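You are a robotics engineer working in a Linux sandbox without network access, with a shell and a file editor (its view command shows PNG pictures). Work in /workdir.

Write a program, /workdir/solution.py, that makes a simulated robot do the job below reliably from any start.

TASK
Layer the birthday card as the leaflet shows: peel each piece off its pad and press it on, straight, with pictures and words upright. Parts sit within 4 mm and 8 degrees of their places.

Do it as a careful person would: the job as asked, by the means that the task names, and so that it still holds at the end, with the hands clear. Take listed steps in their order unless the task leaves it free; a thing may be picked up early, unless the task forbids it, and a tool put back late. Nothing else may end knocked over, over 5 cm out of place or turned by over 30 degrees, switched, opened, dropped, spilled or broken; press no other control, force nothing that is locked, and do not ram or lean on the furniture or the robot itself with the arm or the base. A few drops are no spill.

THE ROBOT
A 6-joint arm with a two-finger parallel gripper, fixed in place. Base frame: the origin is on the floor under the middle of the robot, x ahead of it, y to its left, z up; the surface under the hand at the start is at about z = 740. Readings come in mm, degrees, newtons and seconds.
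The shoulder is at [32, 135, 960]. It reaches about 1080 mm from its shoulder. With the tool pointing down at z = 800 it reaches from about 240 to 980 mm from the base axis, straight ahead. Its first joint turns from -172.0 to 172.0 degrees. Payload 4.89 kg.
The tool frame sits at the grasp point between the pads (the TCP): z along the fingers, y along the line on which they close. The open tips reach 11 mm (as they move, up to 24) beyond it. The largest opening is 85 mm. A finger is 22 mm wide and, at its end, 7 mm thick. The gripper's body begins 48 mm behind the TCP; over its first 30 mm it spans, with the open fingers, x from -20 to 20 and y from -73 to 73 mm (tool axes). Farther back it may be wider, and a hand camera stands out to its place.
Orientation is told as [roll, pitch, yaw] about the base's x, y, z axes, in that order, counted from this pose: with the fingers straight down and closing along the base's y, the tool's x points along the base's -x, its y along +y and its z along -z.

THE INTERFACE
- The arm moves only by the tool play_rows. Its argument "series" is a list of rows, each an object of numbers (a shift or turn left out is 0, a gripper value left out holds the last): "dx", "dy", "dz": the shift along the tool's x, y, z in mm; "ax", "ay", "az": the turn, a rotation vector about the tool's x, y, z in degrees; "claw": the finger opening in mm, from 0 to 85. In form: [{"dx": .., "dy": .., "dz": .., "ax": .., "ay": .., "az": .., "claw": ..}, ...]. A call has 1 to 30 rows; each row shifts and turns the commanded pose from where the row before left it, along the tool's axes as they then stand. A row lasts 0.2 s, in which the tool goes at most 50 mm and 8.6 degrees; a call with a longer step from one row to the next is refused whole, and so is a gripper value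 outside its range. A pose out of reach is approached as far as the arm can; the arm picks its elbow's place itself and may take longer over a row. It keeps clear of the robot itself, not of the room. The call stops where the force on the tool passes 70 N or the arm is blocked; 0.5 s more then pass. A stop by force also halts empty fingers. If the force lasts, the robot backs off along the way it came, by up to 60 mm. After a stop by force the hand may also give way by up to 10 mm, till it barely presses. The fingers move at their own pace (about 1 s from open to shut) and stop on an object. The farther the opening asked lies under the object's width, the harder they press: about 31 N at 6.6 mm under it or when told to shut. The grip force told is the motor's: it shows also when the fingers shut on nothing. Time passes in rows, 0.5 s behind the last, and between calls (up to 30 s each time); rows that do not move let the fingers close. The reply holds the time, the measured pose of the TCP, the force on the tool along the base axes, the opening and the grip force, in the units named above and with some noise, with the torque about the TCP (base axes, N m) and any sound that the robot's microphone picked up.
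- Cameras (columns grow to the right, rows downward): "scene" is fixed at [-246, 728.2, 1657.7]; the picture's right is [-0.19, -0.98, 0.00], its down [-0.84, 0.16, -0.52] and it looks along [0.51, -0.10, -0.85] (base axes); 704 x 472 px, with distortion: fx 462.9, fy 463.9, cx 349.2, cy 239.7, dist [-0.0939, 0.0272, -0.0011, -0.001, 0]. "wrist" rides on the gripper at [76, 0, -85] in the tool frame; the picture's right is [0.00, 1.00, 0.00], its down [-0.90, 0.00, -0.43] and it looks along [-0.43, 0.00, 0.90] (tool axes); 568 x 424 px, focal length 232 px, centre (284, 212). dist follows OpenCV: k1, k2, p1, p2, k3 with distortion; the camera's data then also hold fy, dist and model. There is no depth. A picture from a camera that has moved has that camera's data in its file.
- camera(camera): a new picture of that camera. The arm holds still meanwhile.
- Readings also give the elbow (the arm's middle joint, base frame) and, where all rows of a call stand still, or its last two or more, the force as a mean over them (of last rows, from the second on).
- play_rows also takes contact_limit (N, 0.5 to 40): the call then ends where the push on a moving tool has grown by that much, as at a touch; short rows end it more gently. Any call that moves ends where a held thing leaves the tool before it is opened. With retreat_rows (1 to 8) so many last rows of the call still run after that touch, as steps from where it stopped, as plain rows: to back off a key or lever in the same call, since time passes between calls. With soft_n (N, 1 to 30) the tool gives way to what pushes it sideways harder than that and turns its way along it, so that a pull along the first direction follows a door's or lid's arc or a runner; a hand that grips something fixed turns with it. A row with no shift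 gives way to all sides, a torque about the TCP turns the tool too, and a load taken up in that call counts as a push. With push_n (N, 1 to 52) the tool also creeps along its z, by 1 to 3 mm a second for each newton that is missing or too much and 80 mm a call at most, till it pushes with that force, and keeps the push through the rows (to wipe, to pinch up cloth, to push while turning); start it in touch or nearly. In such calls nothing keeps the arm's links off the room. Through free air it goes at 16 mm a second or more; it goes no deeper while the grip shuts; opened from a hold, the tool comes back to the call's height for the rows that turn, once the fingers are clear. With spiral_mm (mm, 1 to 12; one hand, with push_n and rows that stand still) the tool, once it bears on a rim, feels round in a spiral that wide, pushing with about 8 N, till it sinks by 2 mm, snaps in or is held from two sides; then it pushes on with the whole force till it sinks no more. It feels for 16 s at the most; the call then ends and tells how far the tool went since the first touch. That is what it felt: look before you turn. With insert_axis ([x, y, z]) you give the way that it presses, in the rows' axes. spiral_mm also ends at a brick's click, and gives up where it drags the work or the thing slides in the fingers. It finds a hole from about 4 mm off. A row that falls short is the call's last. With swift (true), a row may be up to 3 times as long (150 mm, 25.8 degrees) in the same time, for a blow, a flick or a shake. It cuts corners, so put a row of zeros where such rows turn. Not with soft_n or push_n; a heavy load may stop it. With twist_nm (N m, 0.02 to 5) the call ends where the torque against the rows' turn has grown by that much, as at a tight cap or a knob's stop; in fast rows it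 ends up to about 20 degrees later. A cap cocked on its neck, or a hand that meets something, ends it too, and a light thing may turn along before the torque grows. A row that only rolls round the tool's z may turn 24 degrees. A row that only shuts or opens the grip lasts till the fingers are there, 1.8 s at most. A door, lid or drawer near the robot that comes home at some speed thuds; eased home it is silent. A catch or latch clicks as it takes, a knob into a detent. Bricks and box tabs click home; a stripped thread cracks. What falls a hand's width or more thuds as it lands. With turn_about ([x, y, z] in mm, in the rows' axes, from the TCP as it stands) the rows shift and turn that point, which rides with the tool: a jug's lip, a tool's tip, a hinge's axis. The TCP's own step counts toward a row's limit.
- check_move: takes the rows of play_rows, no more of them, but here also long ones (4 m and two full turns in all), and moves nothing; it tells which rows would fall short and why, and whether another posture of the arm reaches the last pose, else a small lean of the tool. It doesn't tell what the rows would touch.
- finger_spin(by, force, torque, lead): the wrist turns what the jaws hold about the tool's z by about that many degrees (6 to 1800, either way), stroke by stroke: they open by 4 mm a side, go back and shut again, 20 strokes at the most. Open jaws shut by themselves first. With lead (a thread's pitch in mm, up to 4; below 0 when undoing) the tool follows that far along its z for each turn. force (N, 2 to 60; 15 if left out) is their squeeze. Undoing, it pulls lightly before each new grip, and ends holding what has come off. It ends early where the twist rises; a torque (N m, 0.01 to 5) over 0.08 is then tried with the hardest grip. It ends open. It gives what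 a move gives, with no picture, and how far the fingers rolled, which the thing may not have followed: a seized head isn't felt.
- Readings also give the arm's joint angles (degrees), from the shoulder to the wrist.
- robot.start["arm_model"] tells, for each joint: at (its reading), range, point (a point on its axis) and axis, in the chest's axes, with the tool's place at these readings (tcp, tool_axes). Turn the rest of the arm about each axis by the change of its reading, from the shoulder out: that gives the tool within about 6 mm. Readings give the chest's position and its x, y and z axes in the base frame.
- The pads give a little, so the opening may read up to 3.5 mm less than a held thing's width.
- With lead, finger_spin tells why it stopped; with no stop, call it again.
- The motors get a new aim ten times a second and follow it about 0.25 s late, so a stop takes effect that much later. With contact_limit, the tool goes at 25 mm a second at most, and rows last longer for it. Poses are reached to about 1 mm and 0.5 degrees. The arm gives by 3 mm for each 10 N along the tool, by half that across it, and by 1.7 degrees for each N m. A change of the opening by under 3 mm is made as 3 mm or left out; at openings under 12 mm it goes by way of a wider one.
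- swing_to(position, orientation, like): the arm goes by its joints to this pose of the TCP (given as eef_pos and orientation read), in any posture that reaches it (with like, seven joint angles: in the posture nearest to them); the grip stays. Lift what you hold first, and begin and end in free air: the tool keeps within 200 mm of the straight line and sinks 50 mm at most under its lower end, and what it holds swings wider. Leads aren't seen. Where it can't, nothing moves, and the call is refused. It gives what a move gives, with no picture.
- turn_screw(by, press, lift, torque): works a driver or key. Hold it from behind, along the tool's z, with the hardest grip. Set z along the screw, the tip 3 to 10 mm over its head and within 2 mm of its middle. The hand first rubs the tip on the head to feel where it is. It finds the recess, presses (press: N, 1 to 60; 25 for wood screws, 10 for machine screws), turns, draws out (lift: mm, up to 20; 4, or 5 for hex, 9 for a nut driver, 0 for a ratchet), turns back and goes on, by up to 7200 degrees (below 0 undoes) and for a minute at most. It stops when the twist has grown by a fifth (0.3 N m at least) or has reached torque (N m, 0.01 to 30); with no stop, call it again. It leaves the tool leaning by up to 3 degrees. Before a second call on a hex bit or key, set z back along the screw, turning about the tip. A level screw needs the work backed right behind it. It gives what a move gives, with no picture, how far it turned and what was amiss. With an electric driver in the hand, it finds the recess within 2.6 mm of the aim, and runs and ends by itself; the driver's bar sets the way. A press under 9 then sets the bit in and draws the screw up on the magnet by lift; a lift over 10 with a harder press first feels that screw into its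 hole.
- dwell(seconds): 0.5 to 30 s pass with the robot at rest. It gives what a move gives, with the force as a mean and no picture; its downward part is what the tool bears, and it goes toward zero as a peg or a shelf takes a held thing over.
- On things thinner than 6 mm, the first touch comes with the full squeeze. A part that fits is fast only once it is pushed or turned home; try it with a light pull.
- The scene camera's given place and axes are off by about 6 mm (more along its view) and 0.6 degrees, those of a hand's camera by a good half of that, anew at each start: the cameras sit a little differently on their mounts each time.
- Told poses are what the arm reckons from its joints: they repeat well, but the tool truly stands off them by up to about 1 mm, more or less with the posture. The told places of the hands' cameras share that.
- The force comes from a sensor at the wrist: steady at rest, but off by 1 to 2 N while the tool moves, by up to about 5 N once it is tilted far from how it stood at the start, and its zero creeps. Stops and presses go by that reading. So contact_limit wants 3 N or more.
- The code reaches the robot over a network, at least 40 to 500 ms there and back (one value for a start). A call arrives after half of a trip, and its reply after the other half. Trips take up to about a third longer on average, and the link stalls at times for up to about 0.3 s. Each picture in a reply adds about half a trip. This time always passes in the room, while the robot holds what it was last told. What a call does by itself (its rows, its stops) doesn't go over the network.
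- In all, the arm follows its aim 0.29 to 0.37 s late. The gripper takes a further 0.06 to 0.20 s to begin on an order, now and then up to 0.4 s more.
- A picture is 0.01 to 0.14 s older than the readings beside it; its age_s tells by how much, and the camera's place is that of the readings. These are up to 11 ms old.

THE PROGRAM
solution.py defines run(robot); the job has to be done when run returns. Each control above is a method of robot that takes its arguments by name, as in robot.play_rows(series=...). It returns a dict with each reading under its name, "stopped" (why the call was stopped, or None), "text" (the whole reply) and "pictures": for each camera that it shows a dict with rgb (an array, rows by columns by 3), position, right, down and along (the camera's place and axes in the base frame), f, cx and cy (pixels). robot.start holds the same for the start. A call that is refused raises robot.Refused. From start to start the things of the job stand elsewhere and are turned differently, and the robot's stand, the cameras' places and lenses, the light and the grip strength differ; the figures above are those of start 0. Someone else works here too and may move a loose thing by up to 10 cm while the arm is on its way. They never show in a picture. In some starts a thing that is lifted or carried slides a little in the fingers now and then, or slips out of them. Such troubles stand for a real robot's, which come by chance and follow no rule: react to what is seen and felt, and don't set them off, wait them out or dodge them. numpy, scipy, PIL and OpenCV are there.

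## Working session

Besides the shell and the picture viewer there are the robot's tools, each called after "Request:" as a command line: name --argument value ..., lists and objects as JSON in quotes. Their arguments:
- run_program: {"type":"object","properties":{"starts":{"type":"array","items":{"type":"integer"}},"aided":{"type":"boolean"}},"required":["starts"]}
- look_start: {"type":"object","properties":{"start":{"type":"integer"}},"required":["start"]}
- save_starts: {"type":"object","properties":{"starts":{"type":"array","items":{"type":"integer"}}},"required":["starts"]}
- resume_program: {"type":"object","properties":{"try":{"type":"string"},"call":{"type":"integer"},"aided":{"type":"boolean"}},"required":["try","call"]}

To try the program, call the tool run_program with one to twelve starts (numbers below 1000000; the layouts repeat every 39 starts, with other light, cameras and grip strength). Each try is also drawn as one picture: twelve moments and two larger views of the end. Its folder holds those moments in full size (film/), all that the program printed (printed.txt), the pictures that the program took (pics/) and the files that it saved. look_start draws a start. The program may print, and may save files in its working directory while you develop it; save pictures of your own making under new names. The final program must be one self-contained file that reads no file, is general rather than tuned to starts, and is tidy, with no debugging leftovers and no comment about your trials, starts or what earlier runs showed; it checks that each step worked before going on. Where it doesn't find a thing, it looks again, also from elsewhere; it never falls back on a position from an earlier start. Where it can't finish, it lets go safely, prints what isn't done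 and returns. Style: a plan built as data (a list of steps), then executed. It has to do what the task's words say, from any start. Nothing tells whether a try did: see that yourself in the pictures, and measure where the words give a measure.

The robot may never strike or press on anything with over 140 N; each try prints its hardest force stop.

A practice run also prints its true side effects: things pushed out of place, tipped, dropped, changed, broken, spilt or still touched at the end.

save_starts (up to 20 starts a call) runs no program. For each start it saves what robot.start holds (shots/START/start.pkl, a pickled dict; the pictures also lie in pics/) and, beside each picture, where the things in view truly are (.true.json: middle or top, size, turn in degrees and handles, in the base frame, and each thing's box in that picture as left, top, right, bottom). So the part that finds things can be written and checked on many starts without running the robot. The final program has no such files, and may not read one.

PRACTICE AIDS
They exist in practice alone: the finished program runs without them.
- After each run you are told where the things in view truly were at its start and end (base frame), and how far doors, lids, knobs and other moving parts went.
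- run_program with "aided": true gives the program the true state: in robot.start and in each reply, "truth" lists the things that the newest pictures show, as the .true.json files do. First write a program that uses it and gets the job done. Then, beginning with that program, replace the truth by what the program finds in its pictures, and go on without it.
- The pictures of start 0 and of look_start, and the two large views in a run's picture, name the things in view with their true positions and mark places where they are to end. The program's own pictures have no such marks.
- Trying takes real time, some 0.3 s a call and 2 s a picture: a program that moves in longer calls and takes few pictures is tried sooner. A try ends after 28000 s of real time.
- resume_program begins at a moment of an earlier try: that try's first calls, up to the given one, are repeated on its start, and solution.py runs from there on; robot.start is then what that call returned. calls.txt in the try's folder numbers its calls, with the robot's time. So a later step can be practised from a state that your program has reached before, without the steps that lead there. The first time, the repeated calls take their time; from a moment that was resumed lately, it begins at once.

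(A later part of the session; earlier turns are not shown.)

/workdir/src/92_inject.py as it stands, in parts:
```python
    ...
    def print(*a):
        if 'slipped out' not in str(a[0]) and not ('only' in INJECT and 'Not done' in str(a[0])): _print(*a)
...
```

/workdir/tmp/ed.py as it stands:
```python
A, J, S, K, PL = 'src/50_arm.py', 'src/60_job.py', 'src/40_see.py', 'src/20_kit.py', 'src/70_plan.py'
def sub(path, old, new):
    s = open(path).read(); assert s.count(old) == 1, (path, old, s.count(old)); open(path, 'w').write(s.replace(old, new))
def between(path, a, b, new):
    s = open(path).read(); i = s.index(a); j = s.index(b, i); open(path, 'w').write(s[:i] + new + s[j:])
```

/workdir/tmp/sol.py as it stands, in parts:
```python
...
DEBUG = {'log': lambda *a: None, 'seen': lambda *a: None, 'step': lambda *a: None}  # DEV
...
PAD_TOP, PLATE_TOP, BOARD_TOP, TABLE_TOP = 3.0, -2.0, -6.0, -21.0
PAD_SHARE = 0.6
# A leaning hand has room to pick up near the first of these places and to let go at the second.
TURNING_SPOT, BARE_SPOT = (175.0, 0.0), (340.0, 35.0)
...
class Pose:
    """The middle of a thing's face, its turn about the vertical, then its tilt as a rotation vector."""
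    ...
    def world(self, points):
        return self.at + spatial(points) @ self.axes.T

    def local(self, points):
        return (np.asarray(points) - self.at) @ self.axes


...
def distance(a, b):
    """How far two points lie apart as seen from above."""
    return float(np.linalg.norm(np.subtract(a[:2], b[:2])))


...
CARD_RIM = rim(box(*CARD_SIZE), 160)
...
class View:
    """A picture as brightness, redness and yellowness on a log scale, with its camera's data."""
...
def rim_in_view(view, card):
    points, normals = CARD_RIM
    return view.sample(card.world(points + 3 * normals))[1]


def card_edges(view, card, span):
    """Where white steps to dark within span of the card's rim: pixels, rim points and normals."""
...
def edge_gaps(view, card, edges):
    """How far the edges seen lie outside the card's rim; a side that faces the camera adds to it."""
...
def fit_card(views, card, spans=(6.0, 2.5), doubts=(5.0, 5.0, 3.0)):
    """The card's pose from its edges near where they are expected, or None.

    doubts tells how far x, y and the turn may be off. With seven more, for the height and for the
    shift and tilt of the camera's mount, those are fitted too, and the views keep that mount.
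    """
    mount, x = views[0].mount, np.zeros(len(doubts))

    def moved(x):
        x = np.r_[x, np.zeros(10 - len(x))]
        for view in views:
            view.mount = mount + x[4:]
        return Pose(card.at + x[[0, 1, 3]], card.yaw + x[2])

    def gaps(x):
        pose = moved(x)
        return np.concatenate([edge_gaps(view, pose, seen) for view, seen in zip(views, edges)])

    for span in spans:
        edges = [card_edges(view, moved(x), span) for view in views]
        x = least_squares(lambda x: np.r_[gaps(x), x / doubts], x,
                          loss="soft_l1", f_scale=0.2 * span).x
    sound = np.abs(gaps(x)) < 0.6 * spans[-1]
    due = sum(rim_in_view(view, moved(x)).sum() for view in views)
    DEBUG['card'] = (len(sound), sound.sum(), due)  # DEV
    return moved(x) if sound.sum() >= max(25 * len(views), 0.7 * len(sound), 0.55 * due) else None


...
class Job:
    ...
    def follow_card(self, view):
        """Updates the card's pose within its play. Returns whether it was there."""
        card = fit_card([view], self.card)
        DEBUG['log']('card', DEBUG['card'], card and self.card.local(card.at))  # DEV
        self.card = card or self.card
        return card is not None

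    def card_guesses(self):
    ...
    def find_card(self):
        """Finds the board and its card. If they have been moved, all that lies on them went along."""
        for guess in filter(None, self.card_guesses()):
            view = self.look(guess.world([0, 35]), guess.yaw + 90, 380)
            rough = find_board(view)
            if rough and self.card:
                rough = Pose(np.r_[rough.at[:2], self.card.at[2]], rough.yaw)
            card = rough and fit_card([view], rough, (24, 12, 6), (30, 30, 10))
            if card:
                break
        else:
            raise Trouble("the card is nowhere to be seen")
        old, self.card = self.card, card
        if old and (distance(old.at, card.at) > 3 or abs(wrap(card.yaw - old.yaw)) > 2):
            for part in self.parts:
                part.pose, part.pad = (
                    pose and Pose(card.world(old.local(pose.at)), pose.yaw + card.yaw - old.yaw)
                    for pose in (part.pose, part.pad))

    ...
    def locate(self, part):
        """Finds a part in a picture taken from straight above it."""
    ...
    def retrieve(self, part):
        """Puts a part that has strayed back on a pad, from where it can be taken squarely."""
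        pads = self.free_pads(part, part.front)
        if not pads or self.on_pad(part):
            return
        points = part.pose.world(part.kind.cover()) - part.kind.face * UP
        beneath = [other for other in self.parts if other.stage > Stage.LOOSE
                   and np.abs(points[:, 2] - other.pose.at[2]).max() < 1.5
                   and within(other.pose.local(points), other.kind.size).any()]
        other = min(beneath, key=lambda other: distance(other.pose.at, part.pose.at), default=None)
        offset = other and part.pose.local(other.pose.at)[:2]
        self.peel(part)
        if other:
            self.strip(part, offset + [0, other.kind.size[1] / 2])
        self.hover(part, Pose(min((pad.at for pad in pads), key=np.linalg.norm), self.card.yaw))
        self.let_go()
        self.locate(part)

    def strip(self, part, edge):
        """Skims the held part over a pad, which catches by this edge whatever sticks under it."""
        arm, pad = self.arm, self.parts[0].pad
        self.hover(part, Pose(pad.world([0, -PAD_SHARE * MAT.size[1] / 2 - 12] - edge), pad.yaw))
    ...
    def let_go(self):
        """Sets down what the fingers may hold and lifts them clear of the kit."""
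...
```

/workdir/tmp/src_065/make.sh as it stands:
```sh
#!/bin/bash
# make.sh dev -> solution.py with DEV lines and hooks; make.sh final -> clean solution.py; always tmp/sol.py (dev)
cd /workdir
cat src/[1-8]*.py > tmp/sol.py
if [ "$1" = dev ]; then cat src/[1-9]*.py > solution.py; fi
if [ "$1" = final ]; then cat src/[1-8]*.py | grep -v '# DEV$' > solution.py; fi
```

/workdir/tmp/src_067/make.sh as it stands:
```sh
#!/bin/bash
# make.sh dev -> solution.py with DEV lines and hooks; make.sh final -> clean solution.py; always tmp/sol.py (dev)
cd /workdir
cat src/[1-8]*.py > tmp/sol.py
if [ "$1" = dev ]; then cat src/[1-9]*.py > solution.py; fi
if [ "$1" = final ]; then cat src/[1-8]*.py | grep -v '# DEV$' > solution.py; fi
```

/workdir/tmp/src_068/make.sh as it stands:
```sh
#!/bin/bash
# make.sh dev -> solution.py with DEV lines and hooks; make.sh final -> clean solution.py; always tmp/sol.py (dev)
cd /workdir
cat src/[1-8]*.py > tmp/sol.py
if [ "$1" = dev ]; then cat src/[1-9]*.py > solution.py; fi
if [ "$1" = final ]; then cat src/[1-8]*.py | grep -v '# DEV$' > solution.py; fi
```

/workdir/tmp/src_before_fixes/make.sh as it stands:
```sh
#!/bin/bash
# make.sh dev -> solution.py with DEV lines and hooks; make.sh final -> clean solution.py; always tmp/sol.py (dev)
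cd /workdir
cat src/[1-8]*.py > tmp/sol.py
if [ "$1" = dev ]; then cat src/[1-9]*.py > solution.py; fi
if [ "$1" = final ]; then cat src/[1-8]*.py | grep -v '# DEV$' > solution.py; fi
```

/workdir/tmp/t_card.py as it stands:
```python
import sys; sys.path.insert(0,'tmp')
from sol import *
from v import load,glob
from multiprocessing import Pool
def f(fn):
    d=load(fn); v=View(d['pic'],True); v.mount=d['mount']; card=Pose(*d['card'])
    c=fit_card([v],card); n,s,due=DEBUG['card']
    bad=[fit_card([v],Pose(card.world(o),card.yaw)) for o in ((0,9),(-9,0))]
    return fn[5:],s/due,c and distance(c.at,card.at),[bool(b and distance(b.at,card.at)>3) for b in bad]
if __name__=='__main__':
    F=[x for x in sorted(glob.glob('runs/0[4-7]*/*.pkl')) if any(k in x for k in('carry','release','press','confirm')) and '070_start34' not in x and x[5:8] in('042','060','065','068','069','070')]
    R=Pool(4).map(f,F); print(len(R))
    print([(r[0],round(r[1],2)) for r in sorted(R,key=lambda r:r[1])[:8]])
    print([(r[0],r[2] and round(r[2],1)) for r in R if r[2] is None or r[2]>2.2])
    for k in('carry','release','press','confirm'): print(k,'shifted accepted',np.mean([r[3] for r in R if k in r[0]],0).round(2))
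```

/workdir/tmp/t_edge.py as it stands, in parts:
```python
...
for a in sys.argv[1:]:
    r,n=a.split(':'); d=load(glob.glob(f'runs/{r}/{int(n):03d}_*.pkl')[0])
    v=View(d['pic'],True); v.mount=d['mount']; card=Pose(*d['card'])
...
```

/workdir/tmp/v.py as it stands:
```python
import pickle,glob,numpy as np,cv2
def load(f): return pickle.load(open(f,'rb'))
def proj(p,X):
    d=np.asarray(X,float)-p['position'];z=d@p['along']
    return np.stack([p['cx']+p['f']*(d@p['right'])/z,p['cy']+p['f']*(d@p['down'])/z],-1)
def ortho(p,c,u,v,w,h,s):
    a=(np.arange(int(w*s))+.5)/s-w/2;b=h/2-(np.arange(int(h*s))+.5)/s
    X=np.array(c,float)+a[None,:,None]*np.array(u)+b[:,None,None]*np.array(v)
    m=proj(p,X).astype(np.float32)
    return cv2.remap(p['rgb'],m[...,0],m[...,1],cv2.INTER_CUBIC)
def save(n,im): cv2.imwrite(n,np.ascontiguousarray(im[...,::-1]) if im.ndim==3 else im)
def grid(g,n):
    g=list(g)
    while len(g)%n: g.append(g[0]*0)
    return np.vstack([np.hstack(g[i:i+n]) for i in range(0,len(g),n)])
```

View /workdir/tmp/a.png

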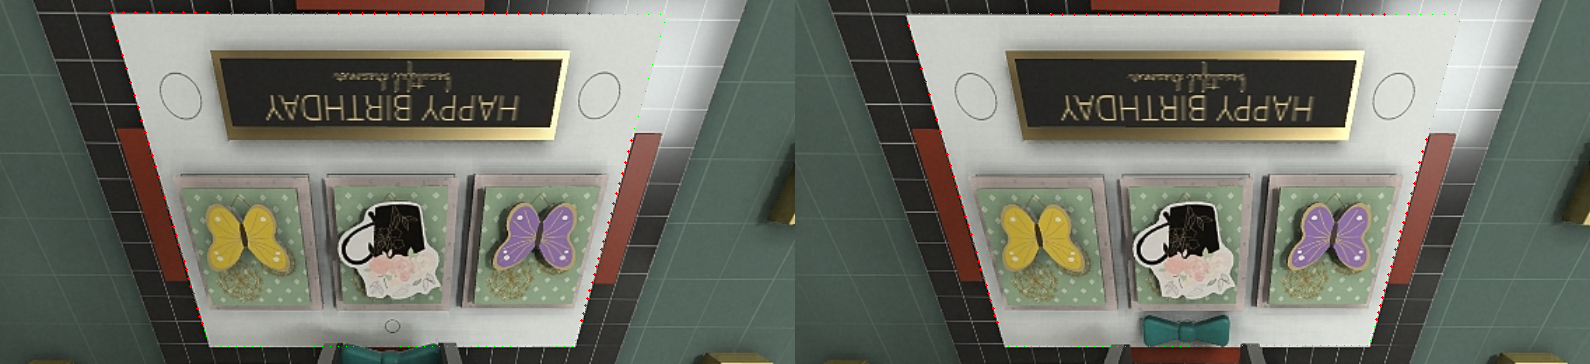

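```bash
cd /workdir && cat > tmp/t_dbg.py <<'E'
import sys; sys.path.insert(0,'tmp')
from sol import *
from v import load,glob
r,n=sys.argv[1].split(':'); d=load(glob.glob(f'runs/{r}/{int(n):03d}_*.pkl')[0])
v=View(d['pic'],True); v.mount=d['mount']; card=Pose(*d['card'])
e=card_edges(v,card,6.0); g=edge_gaps(v,card,e)
for nrm in ((1,0),(-1,0),(0,1),(0,-1)):
    m=(e[2]@nrm)>0.9; print(nrm,m.sum(),g[m].round(1))
for spans in ((6.0,),(6.0,2.5),(6.0,4.0,2.5)):
    c=fit_card([v],card,spans); print(spans,c and (card.local(c.at).round(1),round(c.yaw-card.yaw,1)),DEBUG['card'])
E
python3 tmp/t_dbg.py 068_start22:233
```

```text
(1, 0) 30 [-0.2 -0.2 -0.2 -0.2 -0.2 -0.2 -0.2 -0.2 -0.2 -0.2 -0.2 -0.2 -0.2 -0.2
 -0.2 -0.2 -0.2 -0.2 -0.2 -0.2 -0.2 -0.2  0.   0.   0.   0.   0.   0.
  0.   0. ]
(-1, 0) 21 [ 0.3  0.2  0.2  0.2  0.2  0.2  0.2  0.2 -0.   0.2  0.2  0.2 -0.  -0.
 -0.  -0.  -0.  -0.  -0.  -0.  -0. ]
(0, 1) 0 []
(0, -1) 41 [0.3 0.3 0.3 0.3 0.3 0.3 0.3 0.3 0.3 0.3 0.3 0.3 0.3 0.3 0.3 0.3 0.3 0.3
 0.3 0.3 0.3 0.3 0.3 0.3 0.3 0.3 0.3 0.3 0.3 0.3 0.3 0.3 0.3 0.3 0.3 0.3
 0.3 0.3 0.3 0.3 0.3]
(6.0,) (array([-0.2, -0.2,  0. ]), np.float64(-0.0)) (92, np.int64(92), np.int64(62))
(6.0, 2.5) None (51, np.int64(51), np.int64(107))
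(6.0, 4.0, 2.5) (array([-0.1, -0.3,  0. ]), np.float64(-0.0)) (92, np.int64(92), np.int64(68))
```

```bash
cd /workdir && python3 - <<'E'
import sys; sys.path.insert(0,'tmp')
from ed import *
sub(S,"""        edges = [card_edges(view, moved(x), span) for view in views]
""","""        due = sum(rim_in_view(view, moved(x)).sum() for view in views)
        edges = [card_edges(view, moved(x), span) for view in views]
""")
sub(S,"""    due = sum(rim_in_view(view, moved(x)).sum() for view in views)
    DEBUG""","""    DEBUG""")
sub(J,"""        self.card = card or self.card
        return card is not None
""","""        there = card is not None and distance(card.at, self.card.at) < CARD_PLAY
        if there:
            self.card = card
        return there
""")
sub(K,"""PAD_SHARE = 0.6
""","""PAD_SHARE, CARD_PLAY = 0.6, 3.0
""")
sub(J,"""        if old and (distance(old.at, card.at) > 3 or""","""        if old and (distance(old.at, card.at) > CARD_PLAY or""")
sub(J,"""        self.let_go()
        self.locate(part)

    def strip(""","""        self.let_go()
        if other:
            self.find_card()
        self.locate(part)

    def strip(""")
E
src/make.sh dev; python3 tmp/t_card.py
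```

```text
2118
[('042_start3/087_press_13.pkl', np.float64(0.35)), ('042_start3/079_confirm_13.pkl', np.float64(0.7)), ('042_start2/081_carry_11.pkl', np.float64(0.82)), ('068_start22/233_carry_11.pkl', np.float64(0.82)), ('070_start35/230_release_11.pkl', np.float64(0.83)), ('070_start35/201_release_11.pkl', np.float64(0.83)), ('042_start2/071_carry_11.pkl', np.float64(0.84)), ('042_start3/065_carry_11.pkl', np.float64(0.85))]
[('042_start3/079_confirm_13.pkl', 2.4), ('042_start3/087_press_13.pkl', None)]
carry shifted accepted [0.3  0.63]
release shifted accepted [0.31 0.62]
press shifted accepted [0.26 0.77]
confirm shifted accepted [0.03 0.96]
```

```bash
cd /workdir && cat > tmp/t_card2.py <<'E'
import sys; sys.path.insert(0,'tmp')
from sol import *
from v import load,glob
from multiprocessing import Pool
def st(v,card):
    c=fit_card([v],card)
    if not c or distance(c.at,card.at)>3: return None
    e=card_edges(v,c,2.5); s=np.abs(edge_gaps(v,c,e))<1.5
    return np.abs(e[2][s]).sum(0), np.abs(CARD_RIM[1][rim_in_view(v,c)]).sum(0)
def f(fn):
    d=load(fn); v=View(d['pic'],True); v.mount=d['mount']; card=Pose(*d['card'])
    return fn[5:],st(v,card),[st(v,Pose(card.world(o),card.yaw)) for o in ((0,9),(-9,0),(0,-9),(9,0),(30,0))]
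def ratio(s): return min([a/b for a,b in zip(*s) if b>=10]+[1])
if __name__=='__main__':
    F=[x for x in sorted(glob.glob('runs/0[4-7]*/*.pkl')) if any(k in x for k in('carry','release','press','confirm')) and '070_start34' not in x]
    print(len(F), sorted({x[5:8] for x in F}))
    R=Pool(4).map(f,F)
    print('none',[r[0] for r in R if r[1] is None])
    for r in sorted((r for r in R if r[1]),key=lambda r:ratio(r[1]))[:12]: print(r[0],r[1])
    print('no x',Counter(r[0].split('_',2)[2] for r in R if r[1] and r[1][1][0]<10),'no y',Counter(r[0].split('_',2)[2] for r in R if r[1] and r[1][1][1]<10))
    for k in('carry','release','press','confirm'):
        print(k,[np.mean([[bool(b) and ratio(b)>=t for b in r[2]] for r in R if k in r[0]],0).round(2) for t in (0,0.3)])
E
time python3 tmp/t_card2.py
```

```text
2502 ['042', '060', '063', '064', '065', '066', '067', '068', '069', '070']
none ['042_start3/087_press_13.pkl']
042_start3/079_confirm_13.pkl (array([ 9., 47.]), array([33., 47.]))
070_start37/175_press_11.pkl (array([33., 37.]), array([33., 48.]))
060_start9/067_press_11.pkl (array([33., 37.]), array([33., 47.]))
060_start2/067_press_11.pkl (array([33., 38.]), array([33., 48.]))
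060_start11/067_press_11.pkl (array([33., 39.]), array([33., 49.]))
060_start8/067_press_11.pkl (array([33., 39.]), array([33., 49.]))
060_start6/067_press_11.pkl (array([33., 40.]), array([33., 50.]))
064_start9/018_press_11.pkl (array([32., 36.]), array([32., 45.]))
064_start21/028_press_11.pkl (array([33., 38.]), array([33., 47.]))
065_start18/049_carry_4.pkl (array([44., 38.]), array([48., 47.]))
067_start18/046_carry_4.pkl (array([41., 38.]), array([42., 47.]))
067_start18/047_release_4.pkl (array([39., 38.]), array([41., 47.]))
no x Counter({'press_8.pkl': 73, 'press_3.pkl': 51, 'press_0.pkl': 45, 'carry_3.pkl': 39, 'carry_0.pkl': 38, 'release_0.pkl': 38, 'release_3.pkl': 37, 'carry_8.pkl': 32, 'release_8.pkl': 32, 'press_13.pkl': 28, 'carry_13.pkl': 21, 'release_13.pkl': 21, 'press_10.pkl': 9, 'press_9.pkl': 6, 'press_1.pkl': 5, 'press_4.pkl': 3, 'press_7.pkl': 2, 'carry_2.pkl': 1, 'release_2.pkl': 1, 'carry_5.pkl': 1, 'release_5.pkl': 1}) no y Counter({'carry_11.pkl': 24, 'release_11.pkl': 23, 'carry_12.pkl': 11, 'release_12.pkl': 11, 'press_12.pkl': 5, 'carry_2.pkl': 1, 'release_2.pkl': 1})
carry [array([0.22, 0.52, 0.28, 0.52, 0.3 ]), array([0.03, 0.27, 0.08, 0.27, 0.17])]
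release [array([0.21, 0.5 , 0.26, 0.55, 0.29]), array([0.03, 0.28, 0.07, 0.29, 0.17])]
press [array([0.15, 0.67, 0.24, 0.7 , 0.34]), array([0.01, 0.36, 0.04, 0.34, 0.28])]
confirm [array([0.  , 0.86, 0.  , 0.7 , 0.4 ]), array([0.  , 0.16, 0.  , 0.  , 0.14])]
real	1m10.605s
user	2m14.546s
sys	0m4.218s
```

```bash
cd /workdir && python3 - <<'E'
import sys; sys.path.insert(0,'tmp')
from ed import *
between(S,"""    for span in spans:
        due =""","""

def features(""","""    for span in spans:
        due = sum(np.abs(CARD_RIM[1][rim_in_view(view, moved(x))]).sum(0) for view in views)
        edges = [card_edges(view, moved(x), span) for view in views]
        x = least_squares(lambda x: np.r_[gaps(x), x / doubts], x,
                          loss="soft_l1", f_scale=0.2 * span).x
    sound = np.abs(gaps(x)) < 0.6 * spans[-1]
    found = np.abs(np.concatenate([normals for _, _, normals in edges])[sound]).sum(0)
    DEBUG['card'] = (len(sound), found, due)  # DEV
    enough = sound.sum() >= max(25 * len(views), 0.7 * len(sound)) and (found >= 0.5 * due - 5).all()
    return moved(x) if enough else None
""")
E
src/make.sh dev; cat > tmp/t_cal.py <<'E'
import sys; sys.path.insert(0,'tmp')
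from sol import *
from v import load,glob
from multiprocessing import Pool
def f(run):
    F=sorted(glob.glob(run+'/*_calibrate.pkl'))[:4]; G=sorted(glob.glob(run+'/00*_find_card.pkl'))
    if len(F)<4: return None
    D=[load(x) for x in F]; card=Pose(*D[0]['card']); out=[]
    G=[g for g in G if g<F[0]]
    v=View(load(G[-1])['pic'],True); c=fit_card([v],Pose(card.world([4,-4]),card.yaw+2),(24,12,6),(30,30,10)); n,fo,due=DEBUG['card']; out+=[bool(c)*(fo/due).min()]
    V=[View(d['pic'],True) for d in D]; md=(10,10,20,1,1,0.5)
    c=fit_card(V,card,(24,12,5,2),(30,30,10,0.02,*md)); n,fo,due=DEBUG['card']; out+=[bool(c)*(fo/due).min()]
    c=c and fit_card(V,c,(8,3,1.5),(5,5,3,0.02,*md)); n,fo,due=DEBUG['card']; out+=[bool(c)*(fo/due).min()]
    return run,out
if __name__=='__main__':
    R=[r for r in Pool(4).map(f,sorted(glob.glob('runs/0[4-7]*'))) if r]; print(len(R))
    for k in range(3): print([(r[0][5:],round(float(r[1][k]),2)) for r in sorted(R,key=lambda r:r[1][k])[:5]])
E
python3 tmp/t_cal.py; df -h /workdir | tail -1; nproc
```

```text
49
[('064_start21', 0.83), ('070_start36', 0.98), ('070_start35', 0.99), ('042_start2', 1.0), ('042_start3', 1.0)]
[('063_start17', 0.94), ('064_start17', 0.94), ('060_start8', 0.94), ('066_start24', 0.94), ('067_start24', 0.94)]
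[('064_start17', 0.93), ('063_start17', 0.94), ('060_start8', 0.94), ('066_start24', 0.94), ('067_start24', 0.94)]
/dev/vda        252G  9.7G   72G  12% /
2
```

```bash
cd /workdir && sed -i '1s/.*/INJECT = None/' src/92_inject.py && src/make.sh dev && rm -rf tmp/src_071 && cp -r src tmp/src_071 && python3 -c "import solution"
```

```text
(no output)
```

Request:
run_program --starts '[100,101,102,103,104,105]' --aided true

```text
start 100: the program ran to its end; ended at 755 s after 413 calls; force stops 0; side effects: none; picture: runs/071_start100/film.png
truly, at the start (base frame, mm): floral mat middle [110.0, 753.0, 766.0], turned -45.0 degrees; dandelion tile middle [180.0, 824.0, 766.0], turned -45.0 degrees; floral mat middle [52.0, 811.0, 766.0], turned -45.0 degrees; dandelion tile middle [122.0, 882.0, 766.0], turned -45.0 degrees; floral mat middle [-6.0, 869.0, 766.0], turned -45.0 degrees; dandelion tile middle [64.0, 940.0, 766.0], turned -45.0 degrees; mug topper middle [484.0, 520.0, 766.0], turned -45.0 degrees; purple butterfly topper middle [428.0, 576.0, 766.0], turned -45.0 degrees; yellow butterfly topper middle [541.0, 463.0, 766.0], turned -45.0 degrees; champagne foil strip middle [293.0, 795.0, 766.0], turned -45.0 degrees; sentiment strip middle [400.0, 689.0, 766.0], turned -45.0 degrees; paper rose middle [357.0, 506.0, 769.0], turned -45.0 degrees; paper rose middle [400.0, 463.0, 769.0], turned -45.0 degrees; resin bow middle [456.0, 407.0, 768.0], turned -45.0 degrees; penciled card blank middle [244.0, 640.0, 760.0], turned -45.0 degrees; card making board middle [283.0, 679.0, 752.0], turned -45.0 degrees
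truly, at the end (base frame, mm): floral mat middle [292.0, 609.0, 763.0], turned -45.0 degrees; dandelion tile middle [291.0, 610.0, 767.0], turned -45.0 degrees; floral mat middle [252.0, 649.0, 763.0], turned -45.0 degrees; dandelion tile middle [252.0, 648.0, 767.0], turned -45.0 degrees; floral mat middle [212.0, 688.0, 763.0], turned -45.0 degrees; dandelion tile middle [213.0, 688.0, 767.0], turned -45.0 degrees; mug topper middle [252.0, 649.0, 771.0], turned -46.0 degrees; purple butterfly topper middle [208.0, 684.0, 771.0], turned -45.0 degrees; yellow butterfly topper middle [287.0, 605.0, 771.0], turned -45.0 degrees; champagne foil strip middle [214.0, 611.0, 763.0], turned -45.0 degrees; sentiment strip middle [214.0, 612.0, 767.0], turned -45.0 degrees; paper rose middle [163.0, 663.0, 765.0], turned -45.0 degrees; paper rose middle [267.0, 560.0, 765.0], turned -44.0 degrees; resin bow middle [281.0, 678.0, 765.0], turned -45.0 degrees; penciled card blank middle [244.0, 641.0, 760.0], turned -45.0 degrees; card making board middle [283.0, 679.0, 752.0], turned -45.0 degrees
The card is finished.
end END worst [1.6 1.0] card tilt 0 []

start 101: the program ran to its end; ended at 689 s after 460 calls; force stops 0; side effects: none; picture: runs/071_start101/film.png
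truly, at the start (base frame, mm): floral mat middle [560.0, 405.0, 766.0], turned -90.0 degrees; dandelion tile middle [660.0, 405.0, 766.0], turned -90.0 degrees; floral mat middle [560.0, 487.0, 766.0], turned -90.0 degrees; dandelion tile middle [660.0, 487.0, 766.0], turned -90.0 degrees; floral mat middle [560.0, 569.0, 766.0], turned -90.0 degrees; dandelion tile middle [660.0, 569.0, 766.0], turned -90.0 degrees; mug topper middle [660.0, -25.0, 766.0], turned -90.0 degrees; purple butterfly topper middle [660.0, 55.0, 766.0], turned -90.0 degrees; yellow butterfly topper middle [660.0, -105.0, 766.0], turned -90.0 degrees; champagne foil strip middle [720.0, 305.0, 766.0], turned -90.0 degrees; sentiment strip middle [720.0, 155.0, 766.0], turned -90.0 degrees; paper rose middle [560.0, 55.0, 769.0], turned -90.0 degrees; paper rose middle [560.0, -5.0, 769.0], turned -90.0 degrees; resin bow middle [560.0, -85.0, 768.0], turned -90.0 degrees; penciled card blank middle [575.0, 230.0, 760.0], turned -90.0 degrees; card making board middle [630.0, 230.0, 752.0], turned -90.0 degrees
truly, at the end (base frame, mm): floral mat middle [587.0, 175.0, 763.0], turned -90.0 degrees; dandelion tile middle [586.0, 175.0, 767.0], turned -90.0 degrees; floral mat middle [586.0, 230.0, 763.0], turned -90.0 degrees; dandelion tile middle [586.0, 230.0, 767.0], turned -90.0 degrees; floral mat middle [585.0, 286.0, 763.0], turned -90.0 degrees; dandelion tile middle [587.0, 286.0, 767.0], turned -91.0 degrees; mug topper middle [586.0, 231.0, 771.0], turned -91.0 degrees; purple butterfly topper middle [580.0, 287.0, 771.0], turned -90.0 degrees; yellow butterfly topper middle [581.0, 174.0, 771.0], turned -90.0 degrees; champagne foil strip middle [532.0, 230.0, 763.0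], turned -90.0 degrees; sentiment strip middle [531.0, 231.0, 767.0], turned -90.0 degrees; paper rose middle [533.0, 303.0, 765.0], turned -90.0 degrees; paper rose middle [534.0, 157.0, 765.0], turned -79.0 degrees; resin bow middle [626.0, 229.0, 765.0], turned -90.0 degrees; penciled card blank middle [575.0, 231.0, 760.0], turned -90.0 degrees; card making board middle [630.0, 230.0, 752.0], turned -90.0 degrees
carry_13 SLID -10.5 0.00
release failed on the rose for (73, -41): it doesn't lie in its place
The card is finished.
end END worst [3.0 1.0] card tilt 0 []

start 102: the program ran to its end; ended at 598 s after 402 calls; force stops 0; side effects: none; picture: runs/071_start102/film.png
truly, at the start (base frame, mm): floral mat middle [110.0, 753.0, 766.0], turned -45.0 degrees; dandelion tile middle [180.0, 824.0, 766.0], turned -45.0 degrees; floral mat middle [52.0, 811.0, 766.0], turned -45.0 degrees; dandelion tile middle [122.0, 882.0, 766.0], turned -45.0 degrees; floral mat middle [-6.0, 869.0, 766.0], turned -45.0 degrees; dandelion tile middle [64.0, 940.0, 766.0], turned -45.0 degrees; mug topper middle [484.0, 520.0, 766.0], turned -45.0 degrees; purple butterfly topper middle [428.0, 576.0, 766.0], turned -45.0 degrees; yellow butterfly topper middle [541.0, 463.0, 766.0], turned -45.0 degrees; champagne foil strip middle [293.0, 795.0, 766.0], turned -45.0 degrees; sentiment strip middle [400.0, 689.0, 766.0], turned -45.0 degrees; paper rose middle [357.0, 506.0, 769.0], turned -45.0 degrees; paper rose middle [400.0, 463.0, 769.0], turned -45.0 degrees; resin bow middle [456.0, 407.0, 768.0], turned -45.0 degrees; penciled card blank middle [244.0, 640.0, 760.0], turned -45.0 degrees; card making board middle [283.0, 679.0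, 752.0], turned -45.0 degrees
truly, at the end (base frame, mm): floral mat middle [291.0, 609.0, 763.0], turned -45.0 degrees; dandelion tile middle [292.0, 609.0, 767.0], turned -45.0 degrees; floral mat middle [253.0, 650.0, 763.0], turned -45.0 degrees; dandelion tile middle [253.0, 649.0, 767.0], turned -45.0 degrees; floral mat middle [212.0, 688.0, 763.0], turned -45.0 degrees; dandelion tile middle [212.0, 688.0, 767.0], turned -45.0 degrees; mug topper middle [252.0, 650.0, 771.0], turned -46.0 degrees; purple butterfly topper middle [209.0, 684.0, 771.0], turned -45.0 degrees; yellow butterfly topper middle [287.0, 605.0, 771.0], turned -45.0 degrees; champagne foil strip middle [215.0, 611.0, 763.0], turned -45.0 degrees; sentiment strip middle [215.0, 611.0, 767.0], turned -45.0 degrees; paper rose middle [165.0, 663.0, 765.0], turned -45.0 degrees; paper rose middle [266.0, 560.0, 765.0], turned -45.0 degrees; resin bow middle [281.0, 678.0, 765.0], turned -46.0 degrees; penciled card blank middle [244.0, 640.0, 760.0], turned -45.0 degrees; card making board middle [283.0, 679.0, 752.0], turned -45.0 degrees
The card is finished.
end END worst [1.7 1.0] card tilt 0 []

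start 103: the program ran to its end; ended at 666 s after 393 calls; force stops 0; side effects: none; picture: runs/071_start103/film.png
truly, at the start (base frame, mm): floral mat middle [216.0, 718.0, 766.0], turned -45.0 degrees; dandelion tile middle [286.0, 788.0, 766.0], turned -45.0 degrees; floral mat middle [158.0, 776.0, 766.0], turned -45.0 degrees; dandelion tile middle [228.0, 846.0, 766.0], turned -45.0 degrees; floral mat middle [100.0, 834.0, 766.0], turned -45.0 degrees; dandelion tile middle [170.0, 904.0, 766.0], turned -45.0 degrees; mug topper middle [590.0, 484.0, 766.0], turned -45.0 degrees; purple butterfly topper middle [534.0, 541.0, 766.0], turned -45.0 degrees; yellow butterfly topper middle [647.0, 428.0, 766.0], turned -45.0 degrees; champagne foil strip middle [400.0, 760.0, 766.0], turned -45.0 degrees; sentiment strip middle [506.0, 654.0, 766.0], turned -45.0 degrees; paper rose middle [463.0, 470.0, 769.0], turned -45.0 degrees; paper rose middle [506.0, 428.0, 769.0], turned -45.0 degrees; resin bow middle [562.0, 371.0, 768.0], turned -45.0 degrees
truly, at the end (base frame, mm): floral mat middle [399.0, 573.0, 763.0], turned -45.0 degrees; dandelion tile middle [398.0, 573.0, 767.0], turned -45.0 degrees; floral mat middle [359.0, 613.0, 763.0], turned -45.0 degrees; dandelion tile middle [359.0, 613.0, 767.0], turned -46.0 degrees; floral mat middle [319.0, 653.0, 763.0], turned -45.0 degrees; dandelion tile middle [319.0, 652.0, 767.0], turned -45.0 degrees; mug topper middle [359.0, 613.0, 771.0], turned -46.0 degrees; purple butterfly topper middle [314.0, 648.0, 771.0], turned -45.0 degrees; yellow butterfly topper middle [395.0, 569.0, 771.0], turned -45.0 degrees; champagne foil strip middle [321.0, 575.0, 763.0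], turned -45.0 degrees; sentiment strip middle [321.0, 575.0, 767.0], turned -45.0 degrees; paper rose middle [269.0, 627.0, 765.0], turned -44.0 degrees; paper rose middle [373.0, 524.0, 765.0], turned -45.0 degrees; resin bow middle [387.0, 641.0, 765.0], turned -45.0 degrees; penciled card blank middle [351.0, 605.0, 760.0], turned -45.0 degrees; card making board middle [389.0, 643.0, 752.0], turned -45.0 degrees
press_10 MOVED 2.0 0.61
The card is finished.
end END worst [1.8 1.0] card tilt 0 []

start 104: the program ran to its end; ended at 682 s after 412 calls; force stops 0; side effects: none; picture: runs/071_start104/film.png
truly, at the start (base frame, mm): floral mat middle [216.0, 788.0, 766.0], turned -45.0 degrees; dandelion tile middle [286.0, 859.0, 766.0], turned -45.0 degrees; floral mat middle [158.0, 846.0, 766.0], turned -45.0 degrees; dandelion tile middle [228.0, 917.0, 766.0], turned -45.0 degrees; floral mat middle [100.0, 904.0, 766.0], turned -45.0 degrees; dandelion tile middle [170.0, 975.0, 766.0], turned -45.0 degrees; mug topper middle [590.0, 555.0, 766.0], turned -45.0 degrees; purple butterfly topper middle [534.0, 612.0, 766.0], turned -45.0 degrees; yellow butterfly topper middle [647.0, 499.0, 766.0], turned -45.0 degrees; champagne foil strip middle [400.0, 831.0, 766.0], turned -45.0 degrees; sentiment strip middle [506.0, 725.0, 766.0], turned -45.0 degrees; paper rose middle [463.0, 541.0, 769.0], turned -45.0 degrees; paper rose middle [506.0, 499.0, 769.0], turned -45.0 degrees; resin bow middle [562.0, 442.0, 768.0], turned -45.0 degrees
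truly, at the end (base frame, mm): floral mat middle [396.0, 643.0, 763.0], turned -45.0 degrees; dandelion tile middle [397.0, 643.0, 767.0], turned -45.0 degrees; floral mat middle [358.0, 683.0, 763.0], turned -45.0 degrees; dandelion tile middle [357.0, 684.0, 767.0], turned -45.0 degrees; floral mat middle [319.0, 722.0, 763.0], turned -45.0 degrees; dandelion tile middle [319.0, 723.0, 767.0], turned -45.0 degrees; mug topper middle [359.0, 683.0, 771.0], turned -45.0 degrees; purple butterfly topper middle [315.0, 718.0, 771.0], turned -45.0 degrees; yellow butterfly topper middle [394.0, 639.0, 771.0], turned -45.0 degrees; champagne foil strip middle [321.0, 645.0, 763.0], turned -45.0 degrees; sentiment strip middle [321.0, 645.0, 767.0], turned -45.0 degrees; paper rose middle [269.0, 697.0, 765.0], turned -45.0 degrees; paper rose middle [372.0, 594.0, 765.0], turned -45.0 degrees; resin bow middle [387.0, 711.0, 765.0], turned -45.0 degrees; penciled card blank middle [350.0, 675.0, 760.0], turned -45.0 degrees; card making board middle [389.0, 714.0, 752.0], turned -45.0 degrees
The card is finished.
end END worst [2.3 0] card tilt 0 []

start 105: the program ran to its end; ended at 627 s after 406 calls; force stops 0; side effects: none; picture: runs/071_start105/film.png
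truly, at the start (base frame, mm): floral mat middle [74.0, 788.0, 766.0], turned -45.0 degrees; dandelion tile middle [145.0, 859.0, 766.0], turned -45.0 degrees; floral mat middle [16.0, 846.0, 766.0], turned -45.0 degrees; dandelion tile middle [87.0, 917.0, 766.0], turned -45.0 degrees; floral mat middle [-42.0, 904.0, 766.0], turned -45.0 degrees; dandelion tile middle [29.0, 975.0, 766.0], turned -45.0 degrees; mug topper middle [449.0, 555.0, 766.0], turned -45.0 degrees; purple butterfly topper middle [392.0, 612.0, 766.0], turned -45.0 degrees; yellow butterfly topper middle [506.0, 499.0, 766.0], turned -45.0 degrees; champagne foil strip middle [258.0, 831.0, 766.0], turned -45.0 degrees; sentiment strip middle [364.0, 725.0, 766.0], turned -45.0 degrees; paper rose middle [322.0, 541.0, 769.0], turned -45.0 degrees; paper rose middle [364.0, 499.0, 769.0], turned -45.0 degrees; resin bow middle [421.0, 442.0, 768.0], turned -45.0 degrees; penciled card blank middle [209.0, 675.0, 760.0], turned -45.0 degrees
truly, at the end (base frame, mm): floral mat middle [256.0, 645.0, 763.0], turned -45.0 degrees; dandelion tile middle [256.0, 645.0, 767.0], turned -45.0 degrees; floral mat middle [217.0, 684.0, 763.0], turned -45.0 degrees; dandelion tile middle [217.0, 684.0, 767.0], turned -45.0 degrees; floral mat middle [177.0, 723.0, 763.0], turned -44.0 degrees; dandelion tile middle [177.0, 723.0, 767.0], turned -45.0 degrees; mug topper middle [217.0, 684.0, 771.0], turned -45.0 degrees; purple butterfly topper middle [173.0, 720.0, 771.0], turned -45.0 degrees; yellow butterfly topper middle [251.0, 640.0, 771.0], turned -45.0 degrees; champagne foil strip middle [179.0, 647.0, 763.0], turned -45.0 degrees; sentiment strip middle [180.0, 645.0, 767.0], turned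 -45.0 degrees; paper rose middle [128.0, 697.0, 765.0], turned -45.0 degrees; paper rose middle [231.0, 594.0, 765.0], turned -45.0 degrees; resin bow middle [246.0, 713.0, 765.0], turned -45.0 degrees; penciled card blank middle [209.0, 676.0, 760.0], turned -45.0 degrees; card making board middle [248.0, 714.0, 752.0], turned -45.0 degrees
The card is finished.
end END worst [2.0 1.0] card tilt 0 []
```

```bash
cd /workdir; grep -n -A14 "carry_13" runs/071_start101/log.txt | cut -c1-190 | head -70
```

```text
366:-- carry_13 the rose for (73, -41) 558.8 cpu 29.5
367-card [63 [0.00 63.0] [0.00 63.0]] [-0.00 -0.07 0.00]
368-hand pic 75 0.46 vs place [10.5 -1.2 24.9] -0.17 vs truth [21.7 -1.4 -33.6] -11.7 tilt 3
369-SLID -10.5 0.00
370--- lower_13 the rose for (73, -41) 562.1 cpu 29.5
371-stop stopped in row 5: the force on the tool changed by as much a [534.1 167.1 792.5]
372-stop stopped in row 4: the force on the tool changed by as much a [534.0 167.4 792.5]
373-lower [0.13 0.10 3.4]
374--- release_13 the rose for (73, -41) 568.2 cpu 29.5
375-card [63 [0.00 63.0] [0.00 63.0]] [0.00 0.20 0.00]
376-laid pic 76 0.47 vs place [-13.5 -1.5 0.00] 0.00 vs truth [0.73 -0.54 -4.5] -14.5 tilt 41
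377-card [79 [33.0 46.0] [33.0 46.0]] [0.16 -0.08 0.00]
378-check pic 77 0.71 vs place [-14.0 -1.0 0.00] 0.00 vs truth [0.40 -0.11 -4.5] -14.5 tilt 41
379-fail it doesn't lie in its place
380--- locate_13 the rose for (73, -41) 573.2 cpu 29.6
--
443:-- carry_13 the rose for (73, -41) 659.9 cpu 35.3
444-card [63 [0.00 63.0] [0.00 63.0]] [-0.00 0.30 0.00]
445-hand pic 95 0.68 vs place [1.2 -0.20 24.5] -0.06 vs truth [2.2 0.03 -1.0] -12.0 tilt 0
446--- lower_13 the rose for (73, -41) 662.6 cpu 35.3
447-stop stopped in row 8: the force on the tool changed by as much a [533.5 157.0 785.3]
448-lower [0.26 -0.01 0.31]
449--- release_13 the rose for (73, -41) 668.2 cpu 35.3
450-card [63 [0.00 63.0] [0.00 63.0]] [-0.00 -0.13 0.00]
451-laid pic 96 0.80 vs place [0.00 0.00 0.00] 0.00 vs truth [-0.08 -1.0 0.46] -11.0 tilt 0
452--- inspect_13 the rose for (73, -41) 671.4 cpu 35.4
453-card [79 [33.0 46.0] [33.0 46.0]] [-0.33 -0.18 0.00]
454-check pic 97 0.86 vs place [0.50 -0.00 0.00] 0.00 vs truth [0.14 -1.1 0.46] -11.0 tilt 0
455--- press_13 the rose for (73, -41) 673.0 cpu 35.4
456-stop stopped in row 8: the force on the tool changed by as much a [514.4 152.6 793.4]
457-press -0.00 6.9 30.4
```

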